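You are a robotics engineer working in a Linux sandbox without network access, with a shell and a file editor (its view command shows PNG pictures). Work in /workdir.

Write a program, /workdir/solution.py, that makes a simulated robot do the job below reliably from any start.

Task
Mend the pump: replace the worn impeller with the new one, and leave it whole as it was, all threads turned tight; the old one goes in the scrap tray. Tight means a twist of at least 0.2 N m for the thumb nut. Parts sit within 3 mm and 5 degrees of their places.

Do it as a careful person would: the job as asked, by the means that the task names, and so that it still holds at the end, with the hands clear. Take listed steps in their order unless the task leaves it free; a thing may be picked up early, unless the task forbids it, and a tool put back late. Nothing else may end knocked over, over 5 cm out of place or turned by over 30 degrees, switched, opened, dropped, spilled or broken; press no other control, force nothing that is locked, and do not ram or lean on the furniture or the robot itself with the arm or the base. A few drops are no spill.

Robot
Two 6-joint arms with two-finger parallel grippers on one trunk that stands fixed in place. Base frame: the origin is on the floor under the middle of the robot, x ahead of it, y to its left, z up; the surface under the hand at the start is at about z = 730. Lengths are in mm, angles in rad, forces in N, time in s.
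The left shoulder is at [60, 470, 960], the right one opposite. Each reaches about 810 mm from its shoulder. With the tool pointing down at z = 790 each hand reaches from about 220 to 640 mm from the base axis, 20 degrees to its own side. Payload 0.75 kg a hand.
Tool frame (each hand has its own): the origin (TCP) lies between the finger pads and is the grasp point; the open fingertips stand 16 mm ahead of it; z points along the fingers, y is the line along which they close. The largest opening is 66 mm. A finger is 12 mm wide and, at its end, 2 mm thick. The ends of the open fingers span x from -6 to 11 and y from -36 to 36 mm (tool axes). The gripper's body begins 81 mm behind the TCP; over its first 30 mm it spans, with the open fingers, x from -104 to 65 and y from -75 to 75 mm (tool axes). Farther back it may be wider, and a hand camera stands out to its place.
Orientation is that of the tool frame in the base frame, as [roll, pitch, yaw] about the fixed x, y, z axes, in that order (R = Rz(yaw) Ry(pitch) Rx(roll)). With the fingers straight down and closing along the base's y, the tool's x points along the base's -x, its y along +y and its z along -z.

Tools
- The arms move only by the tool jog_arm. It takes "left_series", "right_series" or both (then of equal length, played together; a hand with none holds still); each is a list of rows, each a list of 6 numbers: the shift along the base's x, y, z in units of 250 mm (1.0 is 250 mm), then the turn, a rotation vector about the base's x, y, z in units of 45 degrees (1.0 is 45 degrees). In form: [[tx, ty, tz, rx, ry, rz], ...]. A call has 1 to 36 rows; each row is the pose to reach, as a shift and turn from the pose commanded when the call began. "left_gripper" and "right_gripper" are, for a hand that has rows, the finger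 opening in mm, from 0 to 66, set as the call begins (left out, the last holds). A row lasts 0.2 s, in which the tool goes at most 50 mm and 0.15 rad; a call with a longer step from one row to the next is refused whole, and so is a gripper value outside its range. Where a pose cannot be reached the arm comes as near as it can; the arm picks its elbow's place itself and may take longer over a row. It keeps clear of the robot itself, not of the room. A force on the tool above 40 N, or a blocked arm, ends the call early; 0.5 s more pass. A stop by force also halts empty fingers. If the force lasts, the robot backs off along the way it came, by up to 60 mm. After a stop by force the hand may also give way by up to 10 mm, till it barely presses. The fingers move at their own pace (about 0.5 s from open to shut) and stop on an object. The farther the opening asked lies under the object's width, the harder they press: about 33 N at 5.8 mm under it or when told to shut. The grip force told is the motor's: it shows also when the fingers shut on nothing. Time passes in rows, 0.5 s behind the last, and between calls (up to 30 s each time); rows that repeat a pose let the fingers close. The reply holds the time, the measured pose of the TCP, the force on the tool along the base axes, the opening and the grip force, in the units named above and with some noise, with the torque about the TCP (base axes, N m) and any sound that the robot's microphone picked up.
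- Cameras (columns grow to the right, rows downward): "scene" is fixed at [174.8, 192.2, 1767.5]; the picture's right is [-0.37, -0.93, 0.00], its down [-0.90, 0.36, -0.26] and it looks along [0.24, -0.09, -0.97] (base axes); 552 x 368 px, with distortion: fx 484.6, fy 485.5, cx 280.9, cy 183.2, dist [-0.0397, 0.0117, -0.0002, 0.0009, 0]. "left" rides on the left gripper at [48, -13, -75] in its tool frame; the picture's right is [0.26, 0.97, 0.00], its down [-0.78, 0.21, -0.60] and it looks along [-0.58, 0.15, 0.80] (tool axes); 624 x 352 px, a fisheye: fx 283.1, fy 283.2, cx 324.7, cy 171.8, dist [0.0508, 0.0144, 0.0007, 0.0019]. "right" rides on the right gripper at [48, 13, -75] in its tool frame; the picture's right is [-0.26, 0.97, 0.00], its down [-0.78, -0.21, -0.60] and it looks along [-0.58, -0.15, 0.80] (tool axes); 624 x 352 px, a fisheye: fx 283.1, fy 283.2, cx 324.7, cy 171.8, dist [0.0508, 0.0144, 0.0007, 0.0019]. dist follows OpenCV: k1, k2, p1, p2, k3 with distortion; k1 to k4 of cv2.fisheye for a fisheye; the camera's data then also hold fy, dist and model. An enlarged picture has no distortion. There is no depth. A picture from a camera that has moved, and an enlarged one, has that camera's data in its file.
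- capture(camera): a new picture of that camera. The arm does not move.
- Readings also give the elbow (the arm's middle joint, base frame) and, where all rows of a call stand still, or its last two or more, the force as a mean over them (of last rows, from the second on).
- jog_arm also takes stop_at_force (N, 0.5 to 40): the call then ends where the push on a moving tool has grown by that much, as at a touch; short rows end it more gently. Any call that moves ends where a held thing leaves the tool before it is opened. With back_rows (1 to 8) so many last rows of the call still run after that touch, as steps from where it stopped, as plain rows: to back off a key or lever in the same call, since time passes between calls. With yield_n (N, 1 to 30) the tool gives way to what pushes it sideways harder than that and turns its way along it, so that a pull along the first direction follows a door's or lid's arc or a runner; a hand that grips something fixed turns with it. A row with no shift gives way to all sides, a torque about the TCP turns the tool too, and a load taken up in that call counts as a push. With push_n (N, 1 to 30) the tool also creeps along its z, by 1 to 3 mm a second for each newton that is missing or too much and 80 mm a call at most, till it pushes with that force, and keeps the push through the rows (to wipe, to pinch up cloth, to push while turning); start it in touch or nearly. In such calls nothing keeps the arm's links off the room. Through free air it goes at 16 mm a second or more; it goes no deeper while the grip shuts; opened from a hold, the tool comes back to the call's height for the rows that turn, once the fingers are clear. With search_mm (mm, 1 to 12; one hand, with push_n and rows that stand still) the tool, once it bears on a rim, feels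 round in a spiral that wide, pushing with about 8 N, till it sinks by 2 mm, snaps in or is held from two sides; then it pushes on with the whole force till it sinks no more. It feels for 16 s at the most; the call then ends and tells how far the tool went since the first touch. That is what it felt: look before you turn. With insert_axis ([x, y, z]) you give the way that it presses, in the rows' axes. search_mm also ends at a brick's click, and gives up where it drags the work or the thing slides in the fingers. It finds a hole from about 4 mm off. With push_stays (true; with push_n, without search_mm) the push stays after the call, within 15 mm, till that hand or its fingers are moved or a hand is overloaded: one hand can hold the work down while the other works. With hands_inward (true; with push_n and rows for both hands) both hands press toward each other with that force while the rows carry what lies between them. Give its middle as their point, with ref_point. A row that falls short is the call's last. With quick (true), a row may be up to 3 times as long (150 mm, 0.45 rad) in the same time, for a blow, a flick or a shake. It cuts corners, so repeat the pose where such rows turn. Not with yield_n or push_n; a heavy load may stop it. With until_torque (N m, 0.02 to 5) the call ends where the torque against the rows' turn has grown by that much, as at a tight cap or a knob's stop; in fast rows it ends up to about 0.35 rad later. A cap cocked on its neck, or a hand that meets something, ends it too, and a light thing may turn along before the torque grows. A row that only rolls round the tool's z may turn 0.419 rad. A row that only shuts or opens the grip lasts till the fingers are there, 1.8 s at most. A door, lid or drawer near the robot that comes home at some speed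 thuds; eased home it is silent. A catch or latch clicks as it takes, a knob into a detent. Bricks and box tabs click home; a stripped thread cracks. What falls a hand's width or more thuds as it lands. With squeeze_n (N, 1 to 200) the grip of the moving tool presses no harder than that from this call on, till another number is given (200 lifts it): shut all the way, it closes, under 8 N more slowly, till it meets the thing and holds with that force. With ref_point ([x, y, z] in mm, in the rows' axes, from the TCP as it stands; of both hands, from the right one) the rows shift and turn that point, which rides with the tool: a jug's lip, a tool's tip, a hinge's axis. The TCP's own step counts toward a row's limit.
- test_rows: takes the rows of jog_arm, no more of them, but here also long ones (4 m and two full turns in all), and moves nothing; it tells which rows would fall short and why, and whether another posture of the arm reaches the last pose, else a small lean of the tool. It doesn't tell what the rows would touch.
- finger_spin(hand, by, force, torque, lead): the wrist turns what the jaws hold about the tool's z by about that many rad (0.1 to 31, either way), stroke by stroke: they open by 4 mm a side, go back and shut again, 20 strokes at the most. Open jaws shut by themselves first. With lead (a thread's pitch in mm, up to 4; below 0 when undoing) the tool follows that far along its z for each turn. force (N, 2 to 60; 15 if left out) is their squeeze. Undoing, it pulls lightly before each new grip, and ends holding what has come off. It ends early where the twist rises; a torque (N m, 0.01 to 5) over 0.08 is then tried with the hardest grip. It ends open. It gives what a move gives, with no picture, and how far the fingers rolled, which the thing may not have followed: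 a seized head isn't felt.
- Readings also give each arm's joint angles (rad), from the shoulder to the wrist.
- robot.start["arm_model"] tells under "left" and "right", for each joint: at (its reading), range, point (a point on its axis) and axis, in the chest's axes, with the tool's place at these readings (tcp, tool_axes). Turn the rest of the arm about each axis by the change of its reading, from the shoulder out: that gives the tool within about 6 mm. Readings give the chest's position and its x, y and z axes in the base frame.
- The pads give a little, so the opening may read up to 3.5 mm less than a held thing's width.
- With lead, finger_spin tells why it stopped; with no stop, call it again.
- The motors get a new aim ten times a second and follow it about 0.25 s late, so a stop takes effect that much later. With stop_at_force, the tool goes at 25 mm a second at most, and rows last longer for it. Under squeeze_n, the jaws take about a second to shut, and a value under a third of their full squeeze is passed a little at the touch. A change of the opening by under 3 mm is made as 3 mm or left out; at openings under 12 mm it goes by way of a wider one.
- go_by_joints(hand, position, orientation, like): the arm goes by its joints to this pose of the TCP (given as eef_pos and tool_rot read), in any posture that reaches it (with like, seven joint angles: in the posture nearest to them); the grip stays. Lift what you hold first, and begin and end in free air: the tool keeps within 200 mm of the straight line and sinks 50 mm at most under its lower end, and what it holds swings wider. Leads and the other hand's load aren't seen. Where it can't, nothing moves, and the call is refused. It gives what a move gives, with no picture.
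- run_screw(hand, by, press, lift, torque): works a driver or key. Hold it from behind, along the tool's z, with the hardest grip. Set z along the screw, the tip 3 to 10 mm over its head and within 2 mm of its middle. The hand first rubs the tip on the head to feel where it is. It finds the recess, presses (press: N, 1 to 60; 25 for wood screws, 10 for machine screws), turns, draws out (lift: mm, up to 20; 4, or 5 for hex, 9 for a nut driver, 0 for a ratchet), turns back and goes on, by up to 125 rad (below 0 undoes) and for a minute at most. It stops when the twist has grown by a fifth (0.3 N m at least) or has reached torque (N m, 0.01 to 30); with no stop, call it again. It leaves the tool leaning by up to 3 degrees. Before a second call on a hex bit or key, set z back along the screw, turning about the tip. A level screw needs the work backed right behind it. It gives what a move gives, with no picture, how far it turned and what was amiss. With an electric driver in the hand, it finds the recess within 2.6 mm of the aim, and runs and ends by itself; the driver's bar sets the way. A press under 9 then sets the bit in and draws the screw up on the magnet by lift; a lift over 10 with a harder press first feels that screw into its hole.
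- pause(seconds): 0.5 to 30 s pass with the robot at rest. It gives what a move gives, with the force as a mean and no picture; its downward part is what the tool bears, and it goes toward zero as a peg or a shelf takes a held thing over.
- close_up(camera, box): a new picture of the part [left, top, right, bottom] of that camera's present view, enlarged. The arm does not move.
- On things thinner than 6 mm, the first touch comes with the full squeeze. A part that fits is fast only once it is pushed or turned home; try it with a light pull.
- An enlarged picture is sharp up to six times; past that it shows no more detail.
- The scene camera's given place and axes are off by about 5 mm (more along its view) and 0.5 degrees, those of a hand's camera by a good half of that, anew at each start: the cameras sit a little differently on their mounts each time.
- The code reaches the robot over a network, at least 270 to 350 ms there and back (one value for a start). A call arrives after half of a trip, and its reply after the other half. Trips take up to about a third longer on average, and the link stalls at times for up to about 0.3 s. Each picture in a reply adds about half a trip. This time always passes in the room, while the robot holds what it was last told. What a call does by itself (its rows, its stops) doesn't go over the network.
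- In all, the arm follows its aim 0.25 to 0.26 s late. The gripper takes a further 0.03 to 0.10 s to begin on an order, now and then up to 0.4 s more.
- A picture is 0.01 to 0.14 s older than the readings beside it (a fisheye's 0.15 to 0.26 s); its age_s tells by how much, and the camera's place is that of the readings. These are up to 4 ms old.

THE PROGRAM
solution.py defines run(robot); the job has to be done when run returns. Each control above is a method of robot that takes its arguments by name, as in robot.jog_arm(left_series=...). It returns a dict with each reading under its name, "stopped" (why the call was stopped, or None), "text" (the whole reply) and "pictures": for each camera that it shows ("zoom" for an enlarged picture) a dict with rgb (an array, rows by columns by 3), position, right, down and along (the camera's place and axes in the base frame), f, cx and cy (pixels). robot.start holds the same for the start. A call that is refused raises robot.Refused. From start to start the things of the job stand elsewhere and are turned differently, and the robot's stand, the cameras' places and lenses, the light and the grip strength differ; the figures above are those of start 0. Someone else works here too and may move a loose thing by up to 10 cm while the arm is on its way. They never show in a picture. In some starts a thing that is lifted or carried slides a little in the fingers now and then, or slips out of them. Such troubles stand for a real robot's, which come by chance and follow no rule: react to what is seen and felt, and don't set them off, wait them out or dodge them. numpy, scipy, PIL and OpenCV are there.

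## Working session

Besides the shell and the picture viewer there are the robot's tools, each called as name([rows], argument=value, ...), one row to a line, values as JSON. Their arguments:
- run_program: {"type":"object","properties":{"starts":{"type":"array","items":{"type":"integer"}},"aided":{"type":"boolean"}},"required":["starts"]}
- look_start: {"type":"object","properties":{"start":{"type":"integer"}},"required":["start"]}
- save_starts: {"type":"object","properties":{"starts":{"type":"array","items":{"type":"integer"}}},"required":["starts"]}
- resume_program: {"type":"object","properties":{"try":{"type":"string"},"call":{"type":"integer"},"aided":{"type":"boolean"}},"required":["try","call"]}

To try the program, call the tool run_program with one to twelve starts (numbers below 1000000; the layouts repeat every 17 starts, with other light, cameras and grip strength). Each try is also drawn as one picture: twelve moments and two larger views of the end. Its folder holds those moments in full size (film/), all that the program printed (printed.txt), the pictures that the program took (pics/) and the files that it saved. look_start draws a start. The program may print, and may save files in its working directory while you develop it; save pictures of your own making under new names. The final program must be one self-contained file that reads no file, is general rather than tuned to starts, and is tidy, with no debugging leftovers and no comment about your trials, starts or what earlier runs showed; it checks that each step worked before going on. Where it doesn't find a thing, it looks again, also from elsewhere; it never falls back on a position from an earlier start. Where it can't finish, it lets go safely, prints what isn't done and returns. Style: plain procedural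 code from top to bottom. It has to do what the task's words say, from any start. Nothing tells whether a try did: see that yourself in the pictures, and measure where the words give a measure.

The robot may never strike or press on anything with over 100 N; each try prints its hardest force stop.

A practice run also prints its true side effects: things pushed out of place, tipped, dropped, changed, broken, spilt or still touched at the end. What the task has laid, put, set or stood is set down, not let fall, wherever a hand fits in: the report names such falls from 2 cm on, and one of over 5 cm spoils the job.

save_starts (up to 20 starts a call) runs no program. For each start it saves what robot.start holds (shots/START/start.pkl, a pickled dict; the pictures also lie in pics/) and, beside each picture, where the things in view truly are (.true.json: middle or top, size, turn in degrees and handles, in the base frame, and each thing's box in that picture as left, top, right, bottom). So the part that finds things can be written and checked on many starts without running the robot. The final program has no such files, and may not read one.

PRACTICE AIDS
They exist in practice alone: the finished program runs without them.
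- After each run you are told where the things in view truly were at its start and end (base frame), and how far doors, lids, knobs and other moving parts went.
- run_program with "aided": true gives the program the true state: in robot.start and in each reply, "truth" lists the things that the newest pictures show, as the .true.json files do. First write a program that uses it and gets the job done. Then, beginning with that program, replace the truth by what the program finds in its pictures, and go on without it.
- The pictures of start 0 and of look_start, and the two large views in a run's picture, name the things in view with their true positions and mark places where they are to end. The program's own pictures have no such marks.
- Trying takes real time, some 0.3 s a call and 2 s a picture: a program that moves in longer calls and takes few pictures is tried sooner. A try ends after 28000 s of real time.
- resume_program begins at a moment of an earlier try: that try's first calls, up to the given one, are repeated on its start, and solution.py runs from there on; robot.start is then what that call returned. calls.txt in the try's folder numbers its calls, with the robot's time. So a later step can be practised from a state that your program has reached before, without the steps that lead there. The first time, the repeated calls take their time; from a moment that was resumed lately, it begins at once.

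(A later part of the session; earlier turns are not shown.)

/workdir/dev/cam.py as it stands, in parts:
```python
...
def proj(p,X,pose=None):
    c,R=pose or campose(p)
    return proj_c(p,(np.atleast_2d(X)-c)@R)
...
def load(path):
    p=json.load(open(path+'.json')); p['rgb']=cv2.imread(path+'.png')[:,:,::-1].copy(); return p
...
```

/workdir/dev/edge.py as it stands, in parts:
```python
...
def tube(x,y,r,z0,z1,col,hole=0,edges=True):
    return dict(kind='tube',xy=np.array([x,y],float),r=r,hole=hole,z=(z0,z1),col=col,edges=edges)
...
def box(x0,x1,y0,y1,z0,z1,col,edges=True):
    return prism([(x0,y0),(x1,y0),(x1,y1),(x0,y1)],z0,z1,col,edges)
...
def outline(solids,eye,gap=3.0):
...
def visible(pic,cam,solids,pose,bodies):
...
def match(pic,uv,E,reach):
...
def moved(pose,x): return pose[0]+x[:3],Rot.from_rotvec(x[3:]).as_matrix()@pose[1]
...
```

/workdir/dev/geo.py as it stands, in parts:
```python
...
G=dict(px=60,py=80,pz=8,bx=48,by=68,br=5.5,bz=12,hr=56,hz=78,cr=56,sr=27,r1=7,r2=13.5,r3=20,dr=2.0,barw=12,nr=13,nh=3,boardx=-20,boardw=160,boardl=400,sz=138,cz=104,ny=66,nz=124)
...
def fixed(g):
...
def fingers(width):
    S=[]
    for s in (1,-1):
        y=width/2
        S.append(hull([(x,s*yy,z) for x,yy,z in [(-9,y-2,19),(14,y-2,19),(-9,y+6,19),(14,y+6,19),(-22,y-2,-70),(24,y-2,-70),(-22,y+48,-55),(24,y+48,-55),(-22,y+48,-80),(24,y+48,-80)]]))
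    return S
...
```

run_program(starts=[1,2,20,30], aided=true)

```text
start 1: the program ran to its end; ended at 146 s after 94 calls; force stops 0; side effects: none; picture: runs/008_start1/film.png
truly, at the start (base frame, mm): new impeller middle [470.0, -142.0, 753.0], turned 120.0 degrees; pump cover middle [429.0, 130.0, 852.0], turned -90.0 degrees; inlet strainer middle [429.0, 130.0, 863.0], turned -90.0 degrees; thumb nut middle [429.0, 196.0, 858.0], turned -90.0 degrees; thumb nut middle [429.0, 64.0, 858.0], turned -90.0 degrees; scrap tray top [339.0, -140.0, 746.0], turned -90.0 degrees; scrap tray middle [339.0, -140.0, 754.0], turned -90.0 degrees; coolant pump middle [436.0, 130.0, 802.0], turned -90.0 degrees; pump board middle [409.0, 130.0, 742.0], turned -90.0 degrees
truly, at the end (base frame, mm): new impeller middle [470.0, -142.0, 753.0], turned 120.0 degrees; pump cover middle [429.0, 130.0, 852.0], turned -90.0 degrees; inlet strainer middle [429.0, 130.0, 863.0], turned -90.0 degrees; thumb nut middle [429.0, 196.0, 858.0], turned -90.0 degrees; thumb nut middle [429.0, 64.0, 858.0], turned -90.0 degrees; scrap tray top [339.0, -140.0, 746.0], turned -90.0 degrees; pump board middle [409.0, 130.0, 742.0], turned -90.0 degrees; coolant pump middle [436.0, 130.0, 802.0], turned -90.0 degrees; scrap tray middle [339.0, -140.0, 754.0], turned -90.0 degrees; leaflet middle [715.0, 63.0, 863.0], turned -94.0 degrees
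 t 133.3 pos [378.2 330.1 770.6] cmd-pos [ 0.8 -0.1  0.4] cmd-rot [-0.16 -0.1  -0.23]  F [0.4, -1.6, 2.9] T [0.0, 0.09, 0.0] w 0.0 26.0
     [1.08, -0.03, 2.13]
 t 134.7 pos [378.  330.4 766.6] cmd-pos [ 1.  -0.4  0.4] cmd-rot [-0.22 -0.2  -0.23]  F [1.4, -0.4, 1.1] T [0.05, 0.1, 0.05] w 0.0 26.3
     [0.9, 0.05, 2.02]
 t 136.2 pos [377.3 330.7 761.6] cmd-pos [ 1.7 -0.7  1.4] cmd-rot [-0.34 -0.4  -0.17]  F [-1.0, 0.5, 2.3] T [0.07, 0.14, 0.05] w 0.0 25.7
     [-0.8, 0.03, 2.17]
 t 137.7 pos [377.2 330.6 758.1] cmd-pos [ 1.8 -0.6  0.9] cmd-rot [-0.34 -0.4  -0.17]  F [-1.1, 0.5, 2.2] T [0.06, 0.07, 0.05] w 0.0 25.5
     [-0.52, 0.22, 2.23]
 t 139.2 pos [377.5 330.7 757.1] cmd-pos [ 1.5 -0.7 -2.1] cmd-rot [-0.28 -0.3  -0.11]  F [-5.7, 1.8, 13.9] T [0.08, 0.16, 0.04] w 0.0 25.4
     [-4.59, 2.79, 12.05]
 t 140.7 pos [377.7 330.7 756.9] cmd-pos [ 1.3 -0.7 -5.9] cmd-rot [-0.22 -0.2  -0.11]  F [-9.3, 5.7, 27.3] T [0.14, 0.27, 0.0] w 0.0 25.1
     [-8.86, 4.84, 25.12]
  STOP stopped in row 14 (left hand): the force on the tool changed by as much as was asked; the commanded pose now lies on the row's line, as far along as the tool got
 t 145.8 pos [378.2 330.2 757.1] cmd-pos [ 0.8 -0.2 -6.1] cmd-rot [-0.21 -0.07 -0.11]  F [-0.4, -1.4, 0.1] T [-0.11, -0.13, -0.02] w 0.0 25.9
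   SAID stopped in row 14 (left hand): the force on the tool changed by as much as was asked; the commanded pose now lies on the row's line, as far along as the tool got {'t': 145.8, 'left_ft_force': [-0.4, -1.4, 0.1], 'left_grip_width': 0.0, 'left_grip_force': 25.9, "left joints allow a turn about the tool's z of": [2.967, -3.142], 'stopped in row 14 (left hand)': "the force on the tool changed by as much as was asked; the commanded pose now lies on the row's line, as far along as the tool got"}

start 2: the program ran to its end; ended at 136 s after 95 calls; force stops 0; side effects: none; picture: runs/008_start2/film.png
truly, at the start (base frame, mm): new impeller middle [617.0, -195.0, 753.0], turned 136.0 degrees; pump cover middle [529.0, 130.0, 852.0], turned -90.0 degrees; inlet strainer middle [529.0, 130.0, 863.0], turned -90.0 degrees; thumb nut middle [529.0, 196.0, 858.0], turned -90.0 degrees; thumb nut middle [529.0, 64.0, 858.0], turned -90.0 degrees; scrap tray top [439.0, -140.0, 746.0], turned -90.0 degrees; scrap tray middle [439.0, -140.0, 754.0], turned -90.0 degrees; coolant pump middle [536.0, 130.0, 802.0], turned -90.0 degrees; pump board middle [509.0, 130.0, 742.0], turned -90.0 degrees
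truly, at the end (base frame, mm): new impeller middle [617.0, -195.0, 753.0], turned 136.0 degrees; pump cover middle [529.0, 130.0, 852.0], turned -90.0 degrees; inlet strainer middle [529.0, 130.0, 863.0], turned -90.0 degrees; thumb nut middle [529.0, 196.0, 858.0], turned -90.0 degrees; thumb nut middle [529.0, 64.0, 858.0], turned -90.0 degrees; scrap tray top [439.0, -140.0, 746.0], turned -90.0 degrees; pump board middle [509.0, 130.0, 742.0], turned -90.0 degrees; coolant pump middle [536.0, 130.0, 802.0], turned -90.0 degrees; scrap tray middle [439.0, -140.0, 754.0], turned -90.0 degrees; leaflet middle [838.0, 109.0, 863.0], turned -99.0 degrees
 t 122.9 pos [478.7 329.9 769.8] cmd-pos [0.3 0.1 1.2] cmd-rot [-0.17 -0.23 -0.17]  F [0.8, -0.2, 2.7] T [0.01, 0.12, 0.03] w 0.0 25.7
     [1.27, -0.15, 2.23]
 t 124.3 pos [478.2 329.9 765.5] cmd-pos [0.8 0.1 1.5] cmd-rot [-0.12 -0.39 -0.23]  F [0.2, 1.0, 2.3] T [0.02, 0.13, 0.01] w 0.0 25.4
     [0.54, -0.06, 1.93]
 t 125.7 pos [478.1 329.9 761.6] cmd-pos [0.9 0.1 1.4] cmd-rot [-0.18 -0.36 -0.23]  F [-0.2, -0.7, 1.5] T [0.01, 0.1, 0.02] w 0.0 25.9
     [0.56, -0.48, 2.0]
 t 127.1 pos [478.2 330.  758.6] cmd-pos [ 0.8 -0.   0.4] cmd-rot [-0.14 -0.31 -0.17]  F [-0.3, 0.7, 7.3] T [0.0, 0.17, 0.04] w 0.0 25.4
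     [-0.24, 0.15, 4.76]
 t 128.5 pos [478.3 330.  758.4] cmd-pos [ 0.7 -0.  -3.4] cmd-rot [-0.14 -0.31 -0.17]  F [-3.6, 1.1, 13.4] T [0.03, 0.18, 0.04] w 0.0 25.4
     [-4.15, 1.03, 11.79]
 t 129.8 pos [478.7 329.9 758.3] cmd-pos [ 0.3  0.1 -7.3] cmd-rot [-0.08 -0.22 -0.17]  F [-8.5, 2.8, 19.6] T [0.05, 0.26, 0.0] w 0.0 26.0
     [-8.15, 3.0, 18.89]
 t 131.2 pos [479.2 329.9 758.3] cmd-pos [ -0.2   0.1 -11.3] cmd-rot [-0.02  0.14 -0.12]  F [-10.3, 3.8, 26.6] T [0.07, 0.38, 0.04] w 0.0 25.4
     [-10.74, 3.89, 26.02]
  STOP stopped in row 12 (left hand): the force on the tool changed by as much as was asked; the commanded pose now lies on the row's line, as far along as the tool got
 t 135.8 pos [478.4 330.  758.9] cmd-pos [  0.6  -0.  -11.9] cmd-rot [-0.19 -0.15 -0.11]  F [-2.2, 0.3, 1.0] T [-0.03, -0.11, -0.02] w 0.0 25.8
   SAID stopped in row 12 (left hand): the force on the tool changed by as much as was asked; the commanded pose now lies on the row's line, as far along as the tool got {'t': 135.8, 'left_ft_force': [-2.2, 0.3, 1.0], 'left_grip_width': 0.0, 'left_grip_force': 25.8, "left joints allow a turn about the tool's z of": [2.793, -3.142], 'stopped in row 12 (left hand)': "the force on the tool changed by as much as was asked; the commanded pose now lies on the row's line, as far along as the tool got"}

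start 20: the program ran to its end; ended at 149 s after 95 calls; force stops 0; side effects: pump board is still touched; picture: runs/008_start20/film.png
truly, at the start (base frame, mm): new impeller middle [624.0, -146.0, 752.0], turned -8.0 degrees; pump cover middle [479.0, 130.0, 852.0], turned -90.0 degrees; inlet strainer middle [479.0, 130.0, 863.0], turned -90.0 degrees; thumb nut middle [479.0, 196.0, 858.0], turned -90.0 degrees; thumb nut middle [479.0, 64.0, 858.0], turned -90.0 degrees; scrap tray top [480.0, -37.0, 746.0], turned 93.0 degrees; scrap tray middle [480.0, -37.0, 754.0], turned 93.0 degrees; coolant pump middle [486.0, 130.0, 802.0], turned -90.0 degrees; pump board middle [459.0, 130.0, 742.0], turned -90.0 degrees
truly, at the end (base frame, mm): new impeller middle [624.0, -146.0, 752.0], turned -8.0 degrees; pump cover middle [479.0, 130.0, 852.0], turned -90.0 degrees; inlet strainer middle [479.0, 130.0, 863.0], turned -90.0 degrees; thumb nut middle [479.0, 196.0, 858.0], turned -90.0 degrees; thumb nut middle [479.0, 64.0, 858.0], turned -90.0 degrees; scrap tray top [480.0, -37.0, 746.0], turned 93.0 degrees; pump board middle [459.0, 130.0, 742.0], turned -90.0 degrees; coolant pump middle [486.0, 130.0, 802.0], turned -90.0 degrees; leaflet middle [741.0, 136.0, 863.0], turned -88.0 degrees; scrap tray middle [480.0, -37.0, 754.0], turned 93.0 degrees
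 t 134.9 pos [428.8 331.2 771.4] cmd-pos [ 0.2 -1.2 -0.4] cmd-rot [ 0.02 -0.14 -0.12]  F [1.6, 0.1, 2.3] T [0.08, 0.14, 0.0] w 0.0 26.4
     [1.26, -0.45, 2.14]
 t 136.4 pos [428.3 331.1 766.7] cmd-pos [ 0.7 -1.1  0.3] cmd-rot [-0.01 -0.19 -0.12]  F [0.9, -0.4, 2.2] T [0.08, 0.14, 0.0] w 0.0 26.2
     [0.77, -0.33, 2.29]
 t 137.9 pos [427.8 331.4 762.6] cmd-pos [ 1.2 -1.4  0.4] cmd-rot [-0.06 -0.29 -0.  ]  F [-0.6, 1.1, 1.7] T [0.07, 0.15, -0.01] w 0.0 25.9
     [0.05, 0.38, 2.45]
 t 139.4 pos [428.1 331.3 758.7] cmd-pos [ 0.9 -1.3  0.3] cmd-rot [-0.01 -0.19 -0.  ]  F [0.3, -0.1, 1.8] T [0.13, 0.15, 0.01] w 0.0 25.5
     [0.85, -0.07, 2.12]
 t 140.9 pos [428.  331.2 757.8] cmd-pos [ 1.  -1.2 -2.8] cmd-rot [-0.01 -0.19 -0.  ]  F [-2.1, 1.9, 13.4] T [0.18, 0.32, 0.01] w 0.0 25.5
     [-2.54, 1.75, 10.86]
 t 142.5 pos [428.2 331.2 757.7] cmd-pos [ 0.8 -1.2 -6.7] cmd-rot [ 0.02 -0.14 -0.  ]  F [-7.5, 4.0, 24.2] T [0.25, 0.5, 0.03] w 0.0 25.8
     [-7.22, 4.08, 22.04]
 t 144.0 pos [428.3 331.3 757.6] cmd-pos [  0.7  -1.3 -10.6] cmd-rot [ 0.02 -0.14 -0.  ]  F [-12.1, 7.1, 29.8] T [0.28, 0.57, 0.0] w 0.0 25.7
     [-11.29, 6.31, 29.24]
  STOP stopped in row 13 (left hand): the force on the tool changed by as much as was asked; the commanded pose now lies on the row's line, as far along as the tool got
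 t 149.0 pos [427.6 330.8 757.8] cmd-pos [  1.4  -0.8 -10.8] cmd-rot [-0.12 -0.26 -0.  ]  F [-1.5, 0.3, 5.8] T [0.04, -0.02, 0.01] w 0.0 25.7
   SAID stopped in row 13 (left hand): the force on the tool changed by as much as was asked; the commanded pose now lies on the row's line, as far along as the tool got {'t': 149.0, 'left_ft_force': [-1.5, 0.3, 5.8], 'left_grip_width': 0.0, 'left_grip_force': 25.7, "left joints allow a turn about the tool's z of": [2.793, -3.142], 'stopped in row 13 (left hand)': "the force on the tool changed by as much as was asked; the commanded pose now lies on the row's line, as far along as the tool got"}

start 30: the program ran to its end; ended at 142 s after 94 calls; force stops 0; side effects: pump board is still touched; picture: runs/008_start30/film.png
truly, at the start (base frame, mm): new impeller middle [485.0, -155.0, 753.0], turned -34.0 degrees; pump cover middle [429.0, 130.0, 852.0], turned -90.0 degrees; inlet strainer middle [429.0, 130.0, 863.0], turned -90.0 degrees; thumb nut middle [429.0, 196.0, 858.0], turned -90.0 degrees; thumb nut middle [429.0, 64.0, 858.0], turned -90.0 degrees; scrap tray top [339.0, -140.0, 746.0], turned -90.0 degrees; coolant pump middle [436.0, 130.0, 802.0], turned -90.0 degrees; scrap tray middle [339.0, -140.0, 754.0], turned -90.0 degrees; pump board middle [409.0, 130.0, 742.0], turned -90.0 degrees; leaflet middle [721.0, 159.0, 863.0], turned -90.0 degrees
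truly, at the end (base frame, mm): new impeller middle [485.0, -155.0, 753.0], turned -34.0 degrees; pump cover middle [429.0, 130.0, 852.0], turned -90.0 degrees; inlet strainer middle [429.0, 130.0, 863.0], turned -90.0 degrees; thumb nut middle [429.0, 196.0, 858.0], turned -90.0 degrees; thumb nut middle [429.0, 64.0, 858.0], turned -90.0 degrees; scrap tray top [339.0, -140.0, 746.0], turned -90.0 degrees; pump board middle [409.0, 130.0, 742.0], turned -90.0 degrees; coolant pump middle [436.0, 130.0, 802.0], turned -90.0 degrees; scrap tray middle [339.0, -140.0, 754.0], turned -90.0 degrees; leaflet middle [721.0, 159.0, 863.0], turned -90.0 degrees
 t 130.1 pos [377.7 331.8 771.5] cmd-pos [ 1.3 -1.8 -0.5] cmd-rot [-0.16 -0.24 -0.29]  F [1.0, -0.4, 2.1] T [0.03, 0.13, 0.02] w 0.0 26.0
     [0.46, -0.47, 2.65]
 t 131.5 pos [376.9 331.6 767.6] cmd-pos [ 2.1 -1.6 -0.6] cmd-rot [-0.23 -0.46 -0.29]  F [-0.3, 0.8, 2.8] T [0.04, 0.15, 0.0] w 0.0 25.7
     [-0.94, 0.83, 2.61]
 t 132.9 pos [376.4 331.3 763. ] cmd-pos [ 2.6 -1.3 -0. ] cmd-rot [-0.23 -0.59 -0.29]  F [-0.9, 1.7, 2.4] T [0.05, 0.13, -0.01] w 0.0 25.6
     [-1.45, 0.93, 2.7]
 t 134.4 pos [376.3 331.7 759.5] cmd-pos [ 2.7 -1.7 -0.5] cmd-rot [-0.24 -0.72 -0.23]  F [-1.8, 0.4, 2.1] T [0.04, 0.13, 0.02] w 0.0 26.1
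     [-1.94, 0.78, 2.54]
 t 135.8 pos [376.9 331.5 757.7] cmd-pos [ 2.1 -1.5 -2.7] cmd-rot [-0.28 -0.56 -0.23]  F [-5.6, 4.1, 13.2] T [0.1, 0.18, 0.0] w 0.0 25.8
     [-4.86, 2.81, 11.95]
 t 137.3 pos [377.  331.6 757.5] cmd-pos [ 2.  -1.6 -6.5] cmd-rot [-0.29 -0.43 -0.17]  F [-11.1, 5.2, 25.9] T [0.15, 0.3, -0.01] w 0.0 25.5
     [-9.56, 4.82, 24.61]
  STOP stopped in row 13 (left hand): the force on the tool changed by as much as was asked; the commanded pose now lies on the row's line, as far along as the tool got
 t 142.2 pos [376.7 331.6 757.7] cmd-pos [ 2.3 -1.6 -6.7] cmd-rot [-0.27 -0.51 -0.23]  F [-0.9, 1.7, 8.1] T [0.03, -0.01, -0.04] w 0.0 26.2
   SAID stopped in row 13 (left hand): the force on the tool changed by as much as was asked; the commanded pose now lies on the row's line, as far along as the tool got {'t': 142.2, 'left_ft_force': [-0.9, 1.7, 8.1], 'left_grip_width': 0.0, 'left_grip_force': 26.2, "left joints allow a turn about the tool's z of": [2.967, -3.142], 'stopped in row 13 (left hand)': "the force on the tool changed by as much as was asked; the commanded pose now lies on the row's line, as far along as the tool got"}
```

```bash
cd /workdir; cat > dev/a9.py <<'E'
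import pickle,sys; sys.path.insert(0,'dev')
import numpy as np
np.set_printoptions(precision=0,suppress=True,linewidth=200)
R=[]
for run in ['008_start1','008_start2','008_start20','008_start30']:
    L=pickle.load(open(f'runs/{run}/log.pkl','rb')); D=[l['lead'] for l in L if 'lead' in l]
    R.append([[(a[3]-b[3])/2*1e3,(a[3]+b[3])/2*1e3,a[2]] for a,b in zip(D[::2],D[1::2])])
R=np.array(R).reshape(4,2,8,3,6)
P=[(300,900,0),(400,960,0),(490,900,0),(570,900,0),(610,890,12),(560,800,0),(450,800,0),(340,800,0)]
for k in range(8):
    x=R[:,:,k].reshape(8,3,6)
    print(P[k],'q',x[0,2,[1,2,4]]*100,'dead',x[:,0].mean(0),'+-',x[:,0].std(0),'bias',x[:,1].mean(0),'+-',x[:,1].std(0))
print(R[:,:,:,0,1].reshape(8,8)); print(R[:,:,:,1,2].reshape(8,8))
E
python3 dev/a9.py
```

```text
(300, 900, 0) q [ -1. 221. 102.] dead [ 3. 15.  8.  2.  4.  2.] +- [2. 2. 2. 2. 2. 3.] bias [ -1. -15.  -5.   1.  -0.  -1.] +- [2. 2. 2. 1. 1. 2.]
(400, 960, 0) q [ 21. 170. 131.] dead [ 3. 19.  6.  2.  5.  4.] +- [1. 2. 2. 1. 1. 2.] bias [  1. -21.  -6.  -0.  -0.  -0.] +- [2. 1. 2. 2. 2. 4.]
(490, 900, 0) q [ 56. 138. 129.] dead [ 3. 21.  6.  2.  5.  4.] +- [1. 1. 3. 1. 2. 1.] bias [ -0. -23.  -8.   2.   1.   0.] +- [1. 2. 4. 1. 3. 2.]
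(570, 900, 0) q [ 93.  73. 159.] dead [ 2. 24.  1.  3.  4.  3.] +- [1. 3. 6. 1. 3. 1.] bias [  0. -29.  -9.   1.   1.   0.] +- [1. 4. 5. 1. 4. 2.]
(610, 890, 12) q [ 91.  80. 132.] dead [ 2. 23.  3.  2.  3.  2.] +- [1. 2. 5. 1. 2. 2.] bias [ -0. -30.  -8.   1.   0.   0.] +- [1. 3. 4. 2. 3. 2.]
(560, 800, 0) q [ 97.  98. 129.] dead [ 2. 22.  6.  4.  2.  3.] +- [1. 3. 6. 1. 3. 1.] bias [  0. -29.  -6.   0.  -0.   0.] +- [1. 2. 4. 2. 3. 3.]
(450, 800, 0) q [ 60. 168.  95.] dead [ 2. 22.  5.  2.  6.  1.] +- [2. 1. 1. 3. 2. 4.] bias [  1. -24.  -5.   0.  -1.   1.] +- [2. 2. 4. 2. 3. 3.]
(340, 800, 0) q [ 33. 216.  74.] dead [ 1. 17.  7.  3.  5.  0.] +- [2. 2. 3. 2. 2. 3.] bias [ -2. -18.  -4.   1.  -2.  -4.] +- [2. 2. 3. 2. 3. 2.]
[[14. 17. 21. 22. 27. 19. 21. 15.]
 [13. 17. 23. 24. 25. 26. 23. 19.]
 [15. 17. 21. 22. 25. 21. 22. 17.]
 [17. 20. 19. 21. 20. 20. 21. 17.]
 [18. 17. 23. 24. 23. 22. 22. 15.]
 [17. 20. 21. 21. 22. 22. 22. 19.]
 [15. 19. 21. 29. 20. 20. 20. 13.]
 [13. 24. 21. 25. 24. 28. 22. 18.]]
[[ -5.  -5. -11.  -9.  -9.   3.  -7.  -5.]
 [ -5.  -7.  -9.  -4.  -2. -12.  -9.  -1.]
 [ -6.  -5. -10.  -9. -15.  -5.  -4.  -5.]
 [ -5. -10.  -8.  -5.  -3.  -9.  -7.  -7.]
 [ -8.  -3.  -9. -13. -11.  -5.  -4.  -8.]
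 [ -6.  -8.  -3. -16.  -8.  -5.  -0.  -2.]
 [ -4.  -6. -13.  -1. -10.  -7.   1.  -0.]
 [  0.  -1.  -1. -13.  -6.  -7.  -9.  -5.]]
```

```bash
cd /workdir; cat > dev/ba.py <<'E'
import pickle,sys; sys.path.insert(0,'dev')
from geo import *
import edge
ALL=pickle.load(open('dev/fit2.pkl','rb'))
G.update(nb=113,barz=108,barw=11,sr=27,srt=26)
def top(g):
    S=[tube(0,0,g['cr'],100,g['cz'],'grey'),box(-12,12,50,78,100,104,None,False),box(-12,12,-78,-50,100,104,None,False),tube(0,0,g['sr'],108,g['sz']-1.5,'dark'),tube(0,0,g['sr']-1.5,108,g['sz'],'dark',edges=False),box(-g['barw'],g['barw'],-70,70,104,g['barz'],'dark')]
    S[-1]['n']=20
    S.append(tube(0,0,g['dr'],g['sz'],g['sz']+.1,'dot'))
    for r,n,a0 in ((g['r1'],6,30),(g['r2'],12,0),(g['r3'],18,10)):
        for k in range(n):
            a=np.radians(a0+360*k/n); S.append(tube(r*np.cos(a),r*np.sin(a),g['dr'],g['sz'],g['sz']+.1,'dot')); S[-1]['n']=4
    for b in (1,-1): S.append(tube(0,b*g['ny'],g['nr'],g['nb'],g['nz'],'brass',g['nh']))
    return S
keys=[k for k in G if k not in('ny','nz','boardl','srt')]
PO={'004_start0':(429,230),'007_start2':(529,130),'007_start4':(429,130),'007_start9':(379,80),'007_start16':(429,80)}
V=[[pic,cam,rel,(np.array([*PO[run],742.]),np.eye(3))] for run,pic,cam,rel in ALL]
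def model(g):
    S=fixed(g)+top(g)
    for s in S:
        if s['kind']=='prism' and 'n' not in s: s['n']=30
    return S
for rnd,reach in enumerate((4,3,2,2)):
    SO=model(G); H=np.zeros((len(keys),)*2); b=np.zeros(len(keys)); keep=[]; qs=[]
    PS=[model({**G,k:G[k]+.01}) for k in keys]
    for v in V:
        pic,cam,rel,pose=v
        E=visible(pic,cam,SO,pose,[(SO,pose),(fingers(66),(cam[0]+cam[1]@rel[0],cam[1]@rel[1]))])
        ok=E['size']>0.55; E={k:x[ok] for k,x in E.items()}
        W=E['P']+pose[0]; uv=proj(pic,W,cam); tgt,w=match(pic,uv,E,reach)
        f=lambda W,c:((proj(pic,W,c)-tgt)*E['n']).sum(1)
        r=f(W,cam); Jc=np.array([(f(W,moved(cam,h))-r)/h.max() for h in np.diag([.01]*3+[1e-4]*3)]).T
        P0=outline(SO,cam[0]-pose[0])[0][E['idx']]
        Jg=np.array([(f(outline(S,cam[0]-pose[0])[0][E['idx']]+pose[0],cam)-r)/.01 for S in PS]).T
        ww=w/(1+(r/(reach*.5))**2)**2; qs.append(np.mean((w>0)&(abs(r)<.7)))
        Hc=np.linalg.inv(Jc.T@(Jc*ww[:,None])); B=Jg.T@(Jc*ww[:,None])
        H+=Jg.T@(Jg*ww[:,None])-B@Hc@B.T; b+=Jg.T@(ww*r)-B@Hc@Jc.T@(ww*r); keep.append((Hc,B,Jc.T@(ww*r)))
    x=-np.linalg.solve(H+np.eye(len(keys)),b)
    for k,d in zip(keys,x): G[k]+=d
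    for v,(Hc,B,g) in zip(V,keep): v[1]=moved(v[1],-Hc@(g+B.T@x))
    print(np.mean(qs),{k:round(float(G[k]),2) for k in keys})
E
time python3 dev/ba.py
```

```text
0.7188970732824281 {'px': 59.81, 'py': 79.69, 'pz': 8.58, 'bx': 48.0, 'by': 68.02, 'br': 4.68, 'bz': 12.48, 'hr': 55.54, 'hz': 76.3, 'cr': 55.66, 'sr': 26.95, 'r1': 7.01, 'r2': 13.51, 'r3': 20.01, 'dr': 2.04, 'barw': 10.82, 'nr': 12.96, 'nh': 3.16, 'boardx': -19.93, 'boardw': 159.74, 'sz': 138.87, 'cz': 104.57, 'nb': 114.34, 'barz': 108.73}
0.8062253660168053 {'px': 59.66, 'py': 79.5, 'pz': 9.38, 'bx': 47.97, 'by': 67.98, 'br': 4.64, 'bz': 12.63, 'hr': 55.43, 'hz': 75.35, 'cr': 55.62, 'sr': 26.92, 'r1': 7.0, 'r2': 13.49, 'r3': 19.99, 'dr': 2.04, 'barw': 10.75, 'nr': 12.98, 'nh': 3.11, 'boardx': -19.95, 'boardw': 159.73, 'sz': 139.12, 'cz': 104.83, 'nb': 114.78, 'barz': 109.06}
0.814648821621974 {'px': 59.56, 'py': 79.4, 'pz': 9.8, 'bx': 47.96, 'by': 67.99, 'br': 4.67, 'bz': 12.64, 'hr': 55.46, 'hz': 74.86, 'cr': 55.64, 'sr': 26.89, 'r1': 7.0, 'r2': 13.48, 'r3': 19.98, 'dr': 2.04, 'barw': 10.72, 'nr': 12.99, 'nh': 3.07, 'boardx': -19.96, 'boardw': 159.7, 'sz': 139.18, 'cz': 104.9, 'nb': 114.92, 'barz': 109.17}
0.8124558081265721 {'px': 59.46, 'py': 79.3, 'pz': 10.55, 'bx': 47.95, 'by': 68.0, 'br': 4.73, 'bz': 12.64, 'hr': 55.51, 'hz': 74.43, 'cr': 55.66, 'sr': 26.88, 'r1': 7.0, 'r2': 13.48, 'r3': 19.98, 'dr': 2.04, 'barw': 10.71, 'nr': 13.0, 'nh': 3.04, 'boardx': -19.95, 'boardw': 159.69, 'sz': 139.22, 'cz': 104.92, 'nb': 115.01, 'barz': 109.26}
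real	0m12.543s
user	0m12.331s
sys	0m0.336s
```

```bash
cd /workdir; ls -la . dev runs; wc -l dev/*.py
```

```text
.:
total 52
drwxr-xr-x  7 agent agent  4096 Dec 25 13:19 .
drwxr-xr-x 22 root  root   4096 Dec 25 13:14 ..
drwxr-xr-x  2 agent agent  4096 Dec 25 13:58 dev
drwxr-xr-x  2 agent agent  4096 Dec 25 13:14 pics
drwxr-xr-x 15 agent agent  4096 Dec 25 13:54 runs
drwxr-xr-x 19 agent agent  4096 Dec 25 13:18 shots
-rw-r--r--  1 agent agent 21798 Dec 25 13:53 solution.py
drwxr-xr-x  3 agent agent  4096 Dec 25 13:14 start0

dev:
total 296164
drwxr-xr-x 2 agent agent      4096 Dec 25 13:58 .
drwxr-xr-x 7 agent agent      4096 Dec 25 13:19 ..
-rw-r--r-- 1 agent agent       643 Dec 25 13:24 a1.py
-rw-r--r-- 1 agent agent       594 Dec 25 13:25 a2.py
-rw-r--r-- 1 agent agent      1039 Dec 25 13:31 a3.py
-rw-r--r-- 1 agent agent       508 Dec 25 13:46 a4.py
-rw-r--r-- 1 agent agent      1434 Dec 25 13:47 a5.py
-rw-r--r-- 1 agent agent      3021 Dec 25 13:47 a6.py
-rw-r--r-- 1 agent agent      1921 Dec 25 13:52 a7.py
-rw-r--r-- 1 agent agent       991 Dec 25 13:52 a8.py
-rw-r--r-- 1 agent agent       751 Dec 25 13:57 a9.py
-rw-r--r-- 1 agent agent      2442 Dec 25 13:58 ba.py
-rw-r--r-- 1 agent agent      2059 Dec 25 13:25 cam.py
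-rw-r--r-- 1 agent agent       780 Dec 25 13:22 e1.py
-rw-r--r-- 1 agent agent      1328 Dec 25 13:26 e2.py
-rw-r--r-- 1 agent agent       739 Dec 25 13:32 e3.py
-rw-r--r-- 1 agent agent      1137 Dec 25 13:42 e4.py
-rw-r--r-- 1 agent agent      1153 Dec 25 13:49 e5.py
-rw-r--r-- 1 agent agent      1000 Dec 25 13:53 e6.py
-rw-r--r-- 1 agent agent      6677 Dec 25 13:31 edge.py
-rw-r--r-- 1 agent agent 148458401 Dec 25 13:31 fit1.pkl
-rw-r--r-- 1 agent agent 144999587 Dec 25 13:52 fit2.pkl
-rw-r--r-- 1 agent agent      4284 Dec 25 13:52 geo.py
-rw-r--r-- 1 agent agent      1293 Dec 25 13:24 kin.py
-rw-r--r-- 1 agent agent      4730 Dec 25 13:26 lib0.py
-rw-r--r-- 1 agent agent      3131 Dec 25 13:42 lib1.py
-rw-r--r-- 1 agent agent   2438357 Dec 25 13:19 m0.png
-rw-r--r-- 1 agent agent   2467290 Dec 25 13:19 m1.png
-rwxr-xr-x 1 agent agent       165 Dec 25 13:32 mk.sh
-rw-r--r-- 1 agent agent       391 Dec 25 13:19 mont.py
-rw-r--r-- 1 agent agent       606 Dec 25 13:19 tab.py
-rw-r--r-- 1 agent agent   2805203 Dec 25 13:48 v.png
-rw-r--r-- 1 agent agent   1965197 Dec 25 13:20 v2.png

runs:
total 60
drwxr-xr-x 15 agent agent 4096 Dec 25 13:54 .
drwxr-xr-x  7 agent agent 4096 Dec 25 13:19 ..
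drwxr-xr-x  4 agent agent 4096 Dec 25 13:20 002_start0
drwxr-xr-x  4 agent agent 4096 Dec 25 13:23 003_start0
drwxr-xr-x  4 agent agent 4096 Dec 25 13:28 004_start0
drwxr-xr-x  4 agent agent 4096 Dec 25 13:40 005_start0
drwxr-xr-x  4 agent agent 4096 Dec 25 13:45 006_start0
drwxr-xr-x  4 agent agent 4096 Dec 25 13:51 007_start16
drwxr-xr-x  4 agent agent 4096 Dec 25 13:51 007_start2
drwxr-xr-x  4 agent agent 4096 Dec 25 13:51 007_start4
drwxr-xr-x  4 agent agent 4096 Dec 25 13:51 007_start9
drwxr-xr-x  4 agent agent 4096 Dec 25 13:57 008_start1
drwxr-xr-x  4 agent agent 4096 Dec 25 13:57 008_start2
drwxr-xr-x  4 agent agent 4096 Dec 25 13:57 008_start20
drwxr-xr-x  4 agent agent 4096 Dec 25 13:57 008_start30
   15 dev/a1.py
   13 dev/a2.py
   17 dev/a3.py
   10 dev/a4.py
   21 dev/a5.py
   52 dev/a6.py
   31 dev/a7.py
   14 dev/a8.py
   13 dev/a9.py
   41 dev/ba.py
   43 dev/cam.py
   16 dev/e1.py
   24 dev/e2.py
   17 dev/e3.py
   24 dev/e4.py
   18 dev/e5.py
   21 dev/e6.py
  118 dev/edge.py
   66 dev/geo.py
   29 dev/kin.py
  110 dev/lib0.py
   61 dev/lib1.py
   11 dev/mont.py
    9 dev/tab.py
  794 total
```

```bash
cd /workdir; cat dev/lib0.py dev/kin.py dev/cam.py dev/mk.sh
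```

```text
import numpy as np, cv2, pickle, time
from scipy.spatial.transform import Rotation as Rot
np.set_printoptions(precision=2,suppress=True,linewidth=160)
LOG=[]
class S: pass
def rec(tag,r):
    d={k:v for k,v in r.items() if k!='pictures'}
    d['tag']=tag; d['pictures']=r.get('pictures',{})
    d['cmd']={h:(S.cmd[h][0].copy(),S.cmd[h][1].copy()) for h in S.cmd}
    LOG.append(d)
    if 'left_eef_pos' in r: S.last=r
    return r
def dump(): pickle.dump(LOG,open('log.pkl','wb'))
def rd(h,r=None):
    r=r or S.last
    return np.array(r[h+'_eef_pos'],float), Rot.from_euler('xyz',r[h+'_tool_rot']).as_matrix()
def init(robot):
    S.robot=robot; S.last=robot.start
    S.cmd={h:rd(h) for h in ('left','right')}
    rec('start',robot.start)
def down(yaw=0,tilt=0):
    return Rot.from_euler('z',yaw,degrees=True).as_matrix()@Rot.from_euler('y',-tilt,degrees=True).as_matrix()@np.diag([-1.,1,-1])
def rv(R): return Rot.from_matrix(R).as_rotvec()
def jog(h,dp,dr=(0,0,0),step=35,rstep=0.12,hold=1,grip=None,tag='jog',**kw):
    dp=np.array(dp,float); dr=np.array(dr,float)
    n=int(max(1,np.ceil(np.linalg.norm(dp)/step),np.ceil(np.linalg.norm(dr)/rstep)))
    n=min(n,36-hold)
    rows=[list(np.r_[dp*k/n/250,dr*k/n/(np.pi/4)]) for k in range(1,n+1)]
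    rows+= [rows[-1]]*hold
    a={h+'_series':[[float(x) for x in w] for w in rows]}
    if grip is not None: a[h+'_gripper']=grip
    r=S.robot.jog_arm(**a,**kw)
    S.cmd[h]=(S.cmd[h][0]+dp,Rot.from_rotvec(dr).as_matrix()@S.cmd[h][1])
    rec(tag,r)
    if r['stopped']: print('  STOP',r['stopped'])
    return r
def goto(h,p,R,it=1,**kw):
    for i in range(it):
        q,Q=rd(h)
        r=jog(h,np.array(p)-q,rv(R@Q.T),**kw)
    return r
def show(h,p=None,R=None,t=''):
    q,Q=rd(h); c,C=S.cmd[h]
    print(t,'t',S.last['t'],'pos',q,'cmd-pos',c-q,'cmd-rot',np.degrees(rv(C@Q.T)),'' if p is None else ('err',p-q,np.degrees(rv(R@Q.T))),'F',S.last[h+'_ft_force'],'T',S.last[h+'_torque'],'w',S.last[h+'_grip_width'],S.last[h+'_grip_force'])
def cap(c,tag='cap'):
    return rec(tag,S.robot.capture(camera=c))
def zoom(c,box,tag='zoom'):
    return rec(tag,S.robot.close_up(camera=c,box=[int(b) for b in box]))
def truth(r,name):
    t=r.get('truth')
    t=t['things'] if isinstance(t,dict) else t
    return [x for x in t if x['name']==name and 'centre' in x]
import numpy as np
from scipy.spatial.transform import Rotation as Rot
J6=[0,1,3,4,5,6]
class Arm:
    def __init__(s,start,h):
        m=start['arm_model'][h]; s.h=h
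        s.at=np.array(m['at'])[J6]; s.pt=np.array(m['point'])[J6]+[0,0,960.]; s.ax=np.array(m['axis'])[J6]
        s.ax/=np.linalg.norm(s.ax,axis=1)[:,None]
        s.rng=np.array(m['range'])[J6]; s.tcp=np.array(m['tcp'])+[0,0,960.]; s.R=Rot.from_matrix(np.array(m['tool_axes']).T).as_matrix()
    def fk(s,q,jac=False):
        R=np.eye(3);t=np.zeros(3);A=[];P=[]
        for i in range(6):
            A.append(R@s.ax[i]);P.append(R@s.pt[i]+t)
            Ri=Rot.from_rotvec(s.ax[i]*(q[i]-s.at[i])).as_matrix()
            t=t+R@(s.pt[i]-Ri@s.pt[i]);R=R@Ri
        p=R@s.tcp+t;Q=R@s.R
        if not jac: return p,Q
        A=np.array(A);P=np.array(P)
        return p,Q,np.vstack([np.cross(A,p-P).T,A.T])
    def ik(s,p,R,q):
        q=np.array(q,float)
        for i in range(30):
            a,Q,J=s.fk(q,True)
            e=np.r_[p-a,Rot.from_matrix(R@Q.T).as_rotvec()]
            W=np.array([1,1,1,200,200,200.])
            d=np.linalg.solve((J*W[:,None]).T@(J*W[:,None])+1e-3*np.eye(6),(J*W[:,None]).T@(e*W))
            q+=d*min(1,0.3/max(abs(d).max(),1e-9))
            if abs(d).max()<1e-7:break
        return q
def qm(h):
    return S.arm[h].ik(*rd(h),np.array(S.last[h+'_joint angles'])[J6])
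def qcmd(h):
    return S.arm[h].ik(*S.cmd[h],qm(h))
def play(h,poses,grip=None,tag='jog',**kw):
    c,C=S.cmd[h]
    rows=[[float(x) for x in np.r_[(p-c)/250,rv(R@C.T)/(np.pi/4)]] for p,R in poses]
    a={h+'_series':rows}
    if grip is not None: a[h+'_gripper']=grip
    r=S.robot.jog_arm(**a,**kw)
    S.cmd[h]=poses[-1]
    rec(tag,r)
    if r['stopped']: print('  STOP',r['stopped'])
    return r
def jmove(h,q,hold=1,**kw):
    A=S.arm[h]; q0=qcmd(h)
    n=int(max(1,np.ceil(max(np.abs(q-q0).max()/0.09,np.linalg.norm(A.fk(q)[0]-A.fk(q0)[0])/30))))
    P=[A.fk(q0+(q-q0)*k/n) for k in range(1,n+1)]
    while len(P)>24:
        play(h,P[:24],**kw); P=P[24:]
    return play(h,P+[P[-1]]*hold,**kw)
def qfor(h,p,yaw,tilt=0):
    A=S.arm[h]; sh=A.pt[1]; s=1 if h=='left' else -1
    az=np.arctan2(p[1]-sh[1],p[0]-sh[0])
    q0=np.array([-s*az,0.4,1.2,0,1.5,-s*az+s*np.radians(yaw)])
    return A.ik(np.array(p,float),down(yaw,tilt),q0)
_init=init
def init(robot):
    _init(robot); S.arm={h:Arm(robot.start,h) for h in ('left','right')}
import numpy as np
from scipy.spatial.transform import Rotation as Rot
J6=[0,1,3,4,5,6]
class Arm:
    def __init__(s,start,h):
        m=start['arm_model'][h]; s.h=h
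        s.at=np.array(m['at'])[J6]; s.pt=np.array(m['point'])[J6]+[0,0,960.]; s.ax=np.array(m['axis'])[J6]
        s.ax/=np.linalg.norm(s.ax,axis=1)[:,None]
        s.rng=np.array(m['range'])[J6]; s.tcp=np.array(m['tcp'])+[0,0,960.]; s.R=Rot.from_matrix(np.array(m['tool_axes']).T).as_matrix()
    def fk(s,q,jac=False):
        R=np.eye(3);t=np.zeros(3);A=[];P=[]
        for i in range(6):
            A.append(R@s.ax[i]);P.append(R@s.pt[i]+t)
            Ri=Rot.from_rotvec(s.ax[i]*(q[i]-s.at[i])).as_matrix()
            t=t+R@(s.pt[i]-Ri@s.pt[i]);R=R@Ri
        p=R@s.tcp+t;Q=R@s.R
        if not jac: return p,Q
        A=np.array(A);P=np.array(P)
        return p,Q,np.vstack([np.cross(A,p-P).T,A.T])
    def ik(s,p,R,q):
        q=np.array(q,float)
        for i in range(30):
            a,Q,J=s.fk(q,True)
            e=np.r_[p-a,Rot.from_matrix(R@Q.T).as_rotvec()]
            W=np.array([1,1,1,200,200,200.])
            d=np.linalg.solve((J*W[:,None]).T@(J*W[:,None])+1e-3*np.eye(6),(J*W[:,None]).T@(e*W))
            q+=d*min(1,0.3/max(abs(d).max(),1e-9))
            if abs(d).max()<1e-7:break
        return q
import numpy as np, cv2, json
from scipy.spatial.transform import Rotation as Rot
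np.set_printoptions(precision=2,suppress=True,linewidth=170)
def campose(p):
    R=np.array([p['right'],p['down'],p['along']]).T
    return np.array(p['position'],float),Rot.from_matrix(R).as_matrix()
def proj_c(p,X):
    X=np.atleast_2d(X); f=p['f']; fy=p.get('fy',f); m=p.get('model')
    if m=='fisheye':
        r=np.hypot(X[:,0],X[:,1])+1e-12; th=np.arctan2(r,X[:,2]); k=p['dist']; t2=th*th
        s=th*(1+t2*(k[0]+t2*(k[1]+t2*(k[2]+t2*k[3]))))/r
        x,y=X[:,0]*s,X[:,1]*s
    else:
        x,y=X[:,0]/X[:,2],X[:,1]/X[:,2]
        if m=='radial':
            k1,k2,p1,p2,k3=p['dist']; r2=x*x+y*y; s=1+r2*(k1+r2*(k2+r2*k3))
            x,y=x*s+2*p1*x*y+p2*(r2+2*x*x),y*s+p1*(r2+2*y*y)+2*p2*x*y
    return np.c_[f*x+p['cx'],fy*y+p['cy']]
def proj(p,X,pose=None):
    c,R=pose or campose(p)
    return proj_c(p,(np.atleast_2d(X)-c)@R)
def ray_c(p,uv):
    uv=np.atleast_2d(np.array(uv,float)); f=p['f']; fy=p.get('fy',f); m=p.get('model')
    x=(uv[:,0]-p['cx'])/f; y=(uv[:,1]-p['cy'])/fy
    if m=='fisheye':
        d=np.hypot(x,y)+1e-12; th=d.copy(); k=p['dist']
        for i in range(12):
            t2=th*th; th=d/(1+t2*(k[0]+t2*(k[1]+t2*(k[2]+t2*k[3]))))
        return np.c_[x/d*np.sin(th),y/d*np.sin(th),np.cos(th)]
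    if m=='radial':
        u=cv2.undistortPoints(np.c_[x,y][:,None],np.eye(3),np.array(p['dist']))[:,0]; x,y=u.T
    v=np.c_[x,y,np.ones_like(x)]
    return v/np.linalg.norm(v,axis=1)[:,None]
def onz(p,uv,z,pose=None):
    c,R=pose or campose(p); d=ray_c(p,uv)@R.T
    return c+d*((z-c[2])/d[:,2])[:,None]
def load(path):
    p=json.load(open(path+'.json')); p['rgb']=cv2.imread(path+'.png')[:,:,::-1].copy(); return p
def ortho(p,cen,z,half,res,pose=None):
    n=int(2*half/res); g=(np.arange(n)-(n-1)/2)*res
    X=np.stack([cen[0]-g[:,None]+0*g[None,:],cen[1]-g[None,:]+0*g[:,None],np.full((n,n),z)],-1).reshape(-1,3)
    uv=proj(p,X,pose).reshape(n,n,2).astype(np.float32)
    return cv2.remap(p['rgb'],uv[...,0],uv[...,1],cv2.INTER_CUBIC)
#!/bin/bash
cd /workdir; cat dev/lib0.py dev/cam.py dev/edge.py dev/geo.py dev/lib1.py "$@" | grep -v -E '^from (cam|edge|geo) import|sys.path.insert' > solution.py
```

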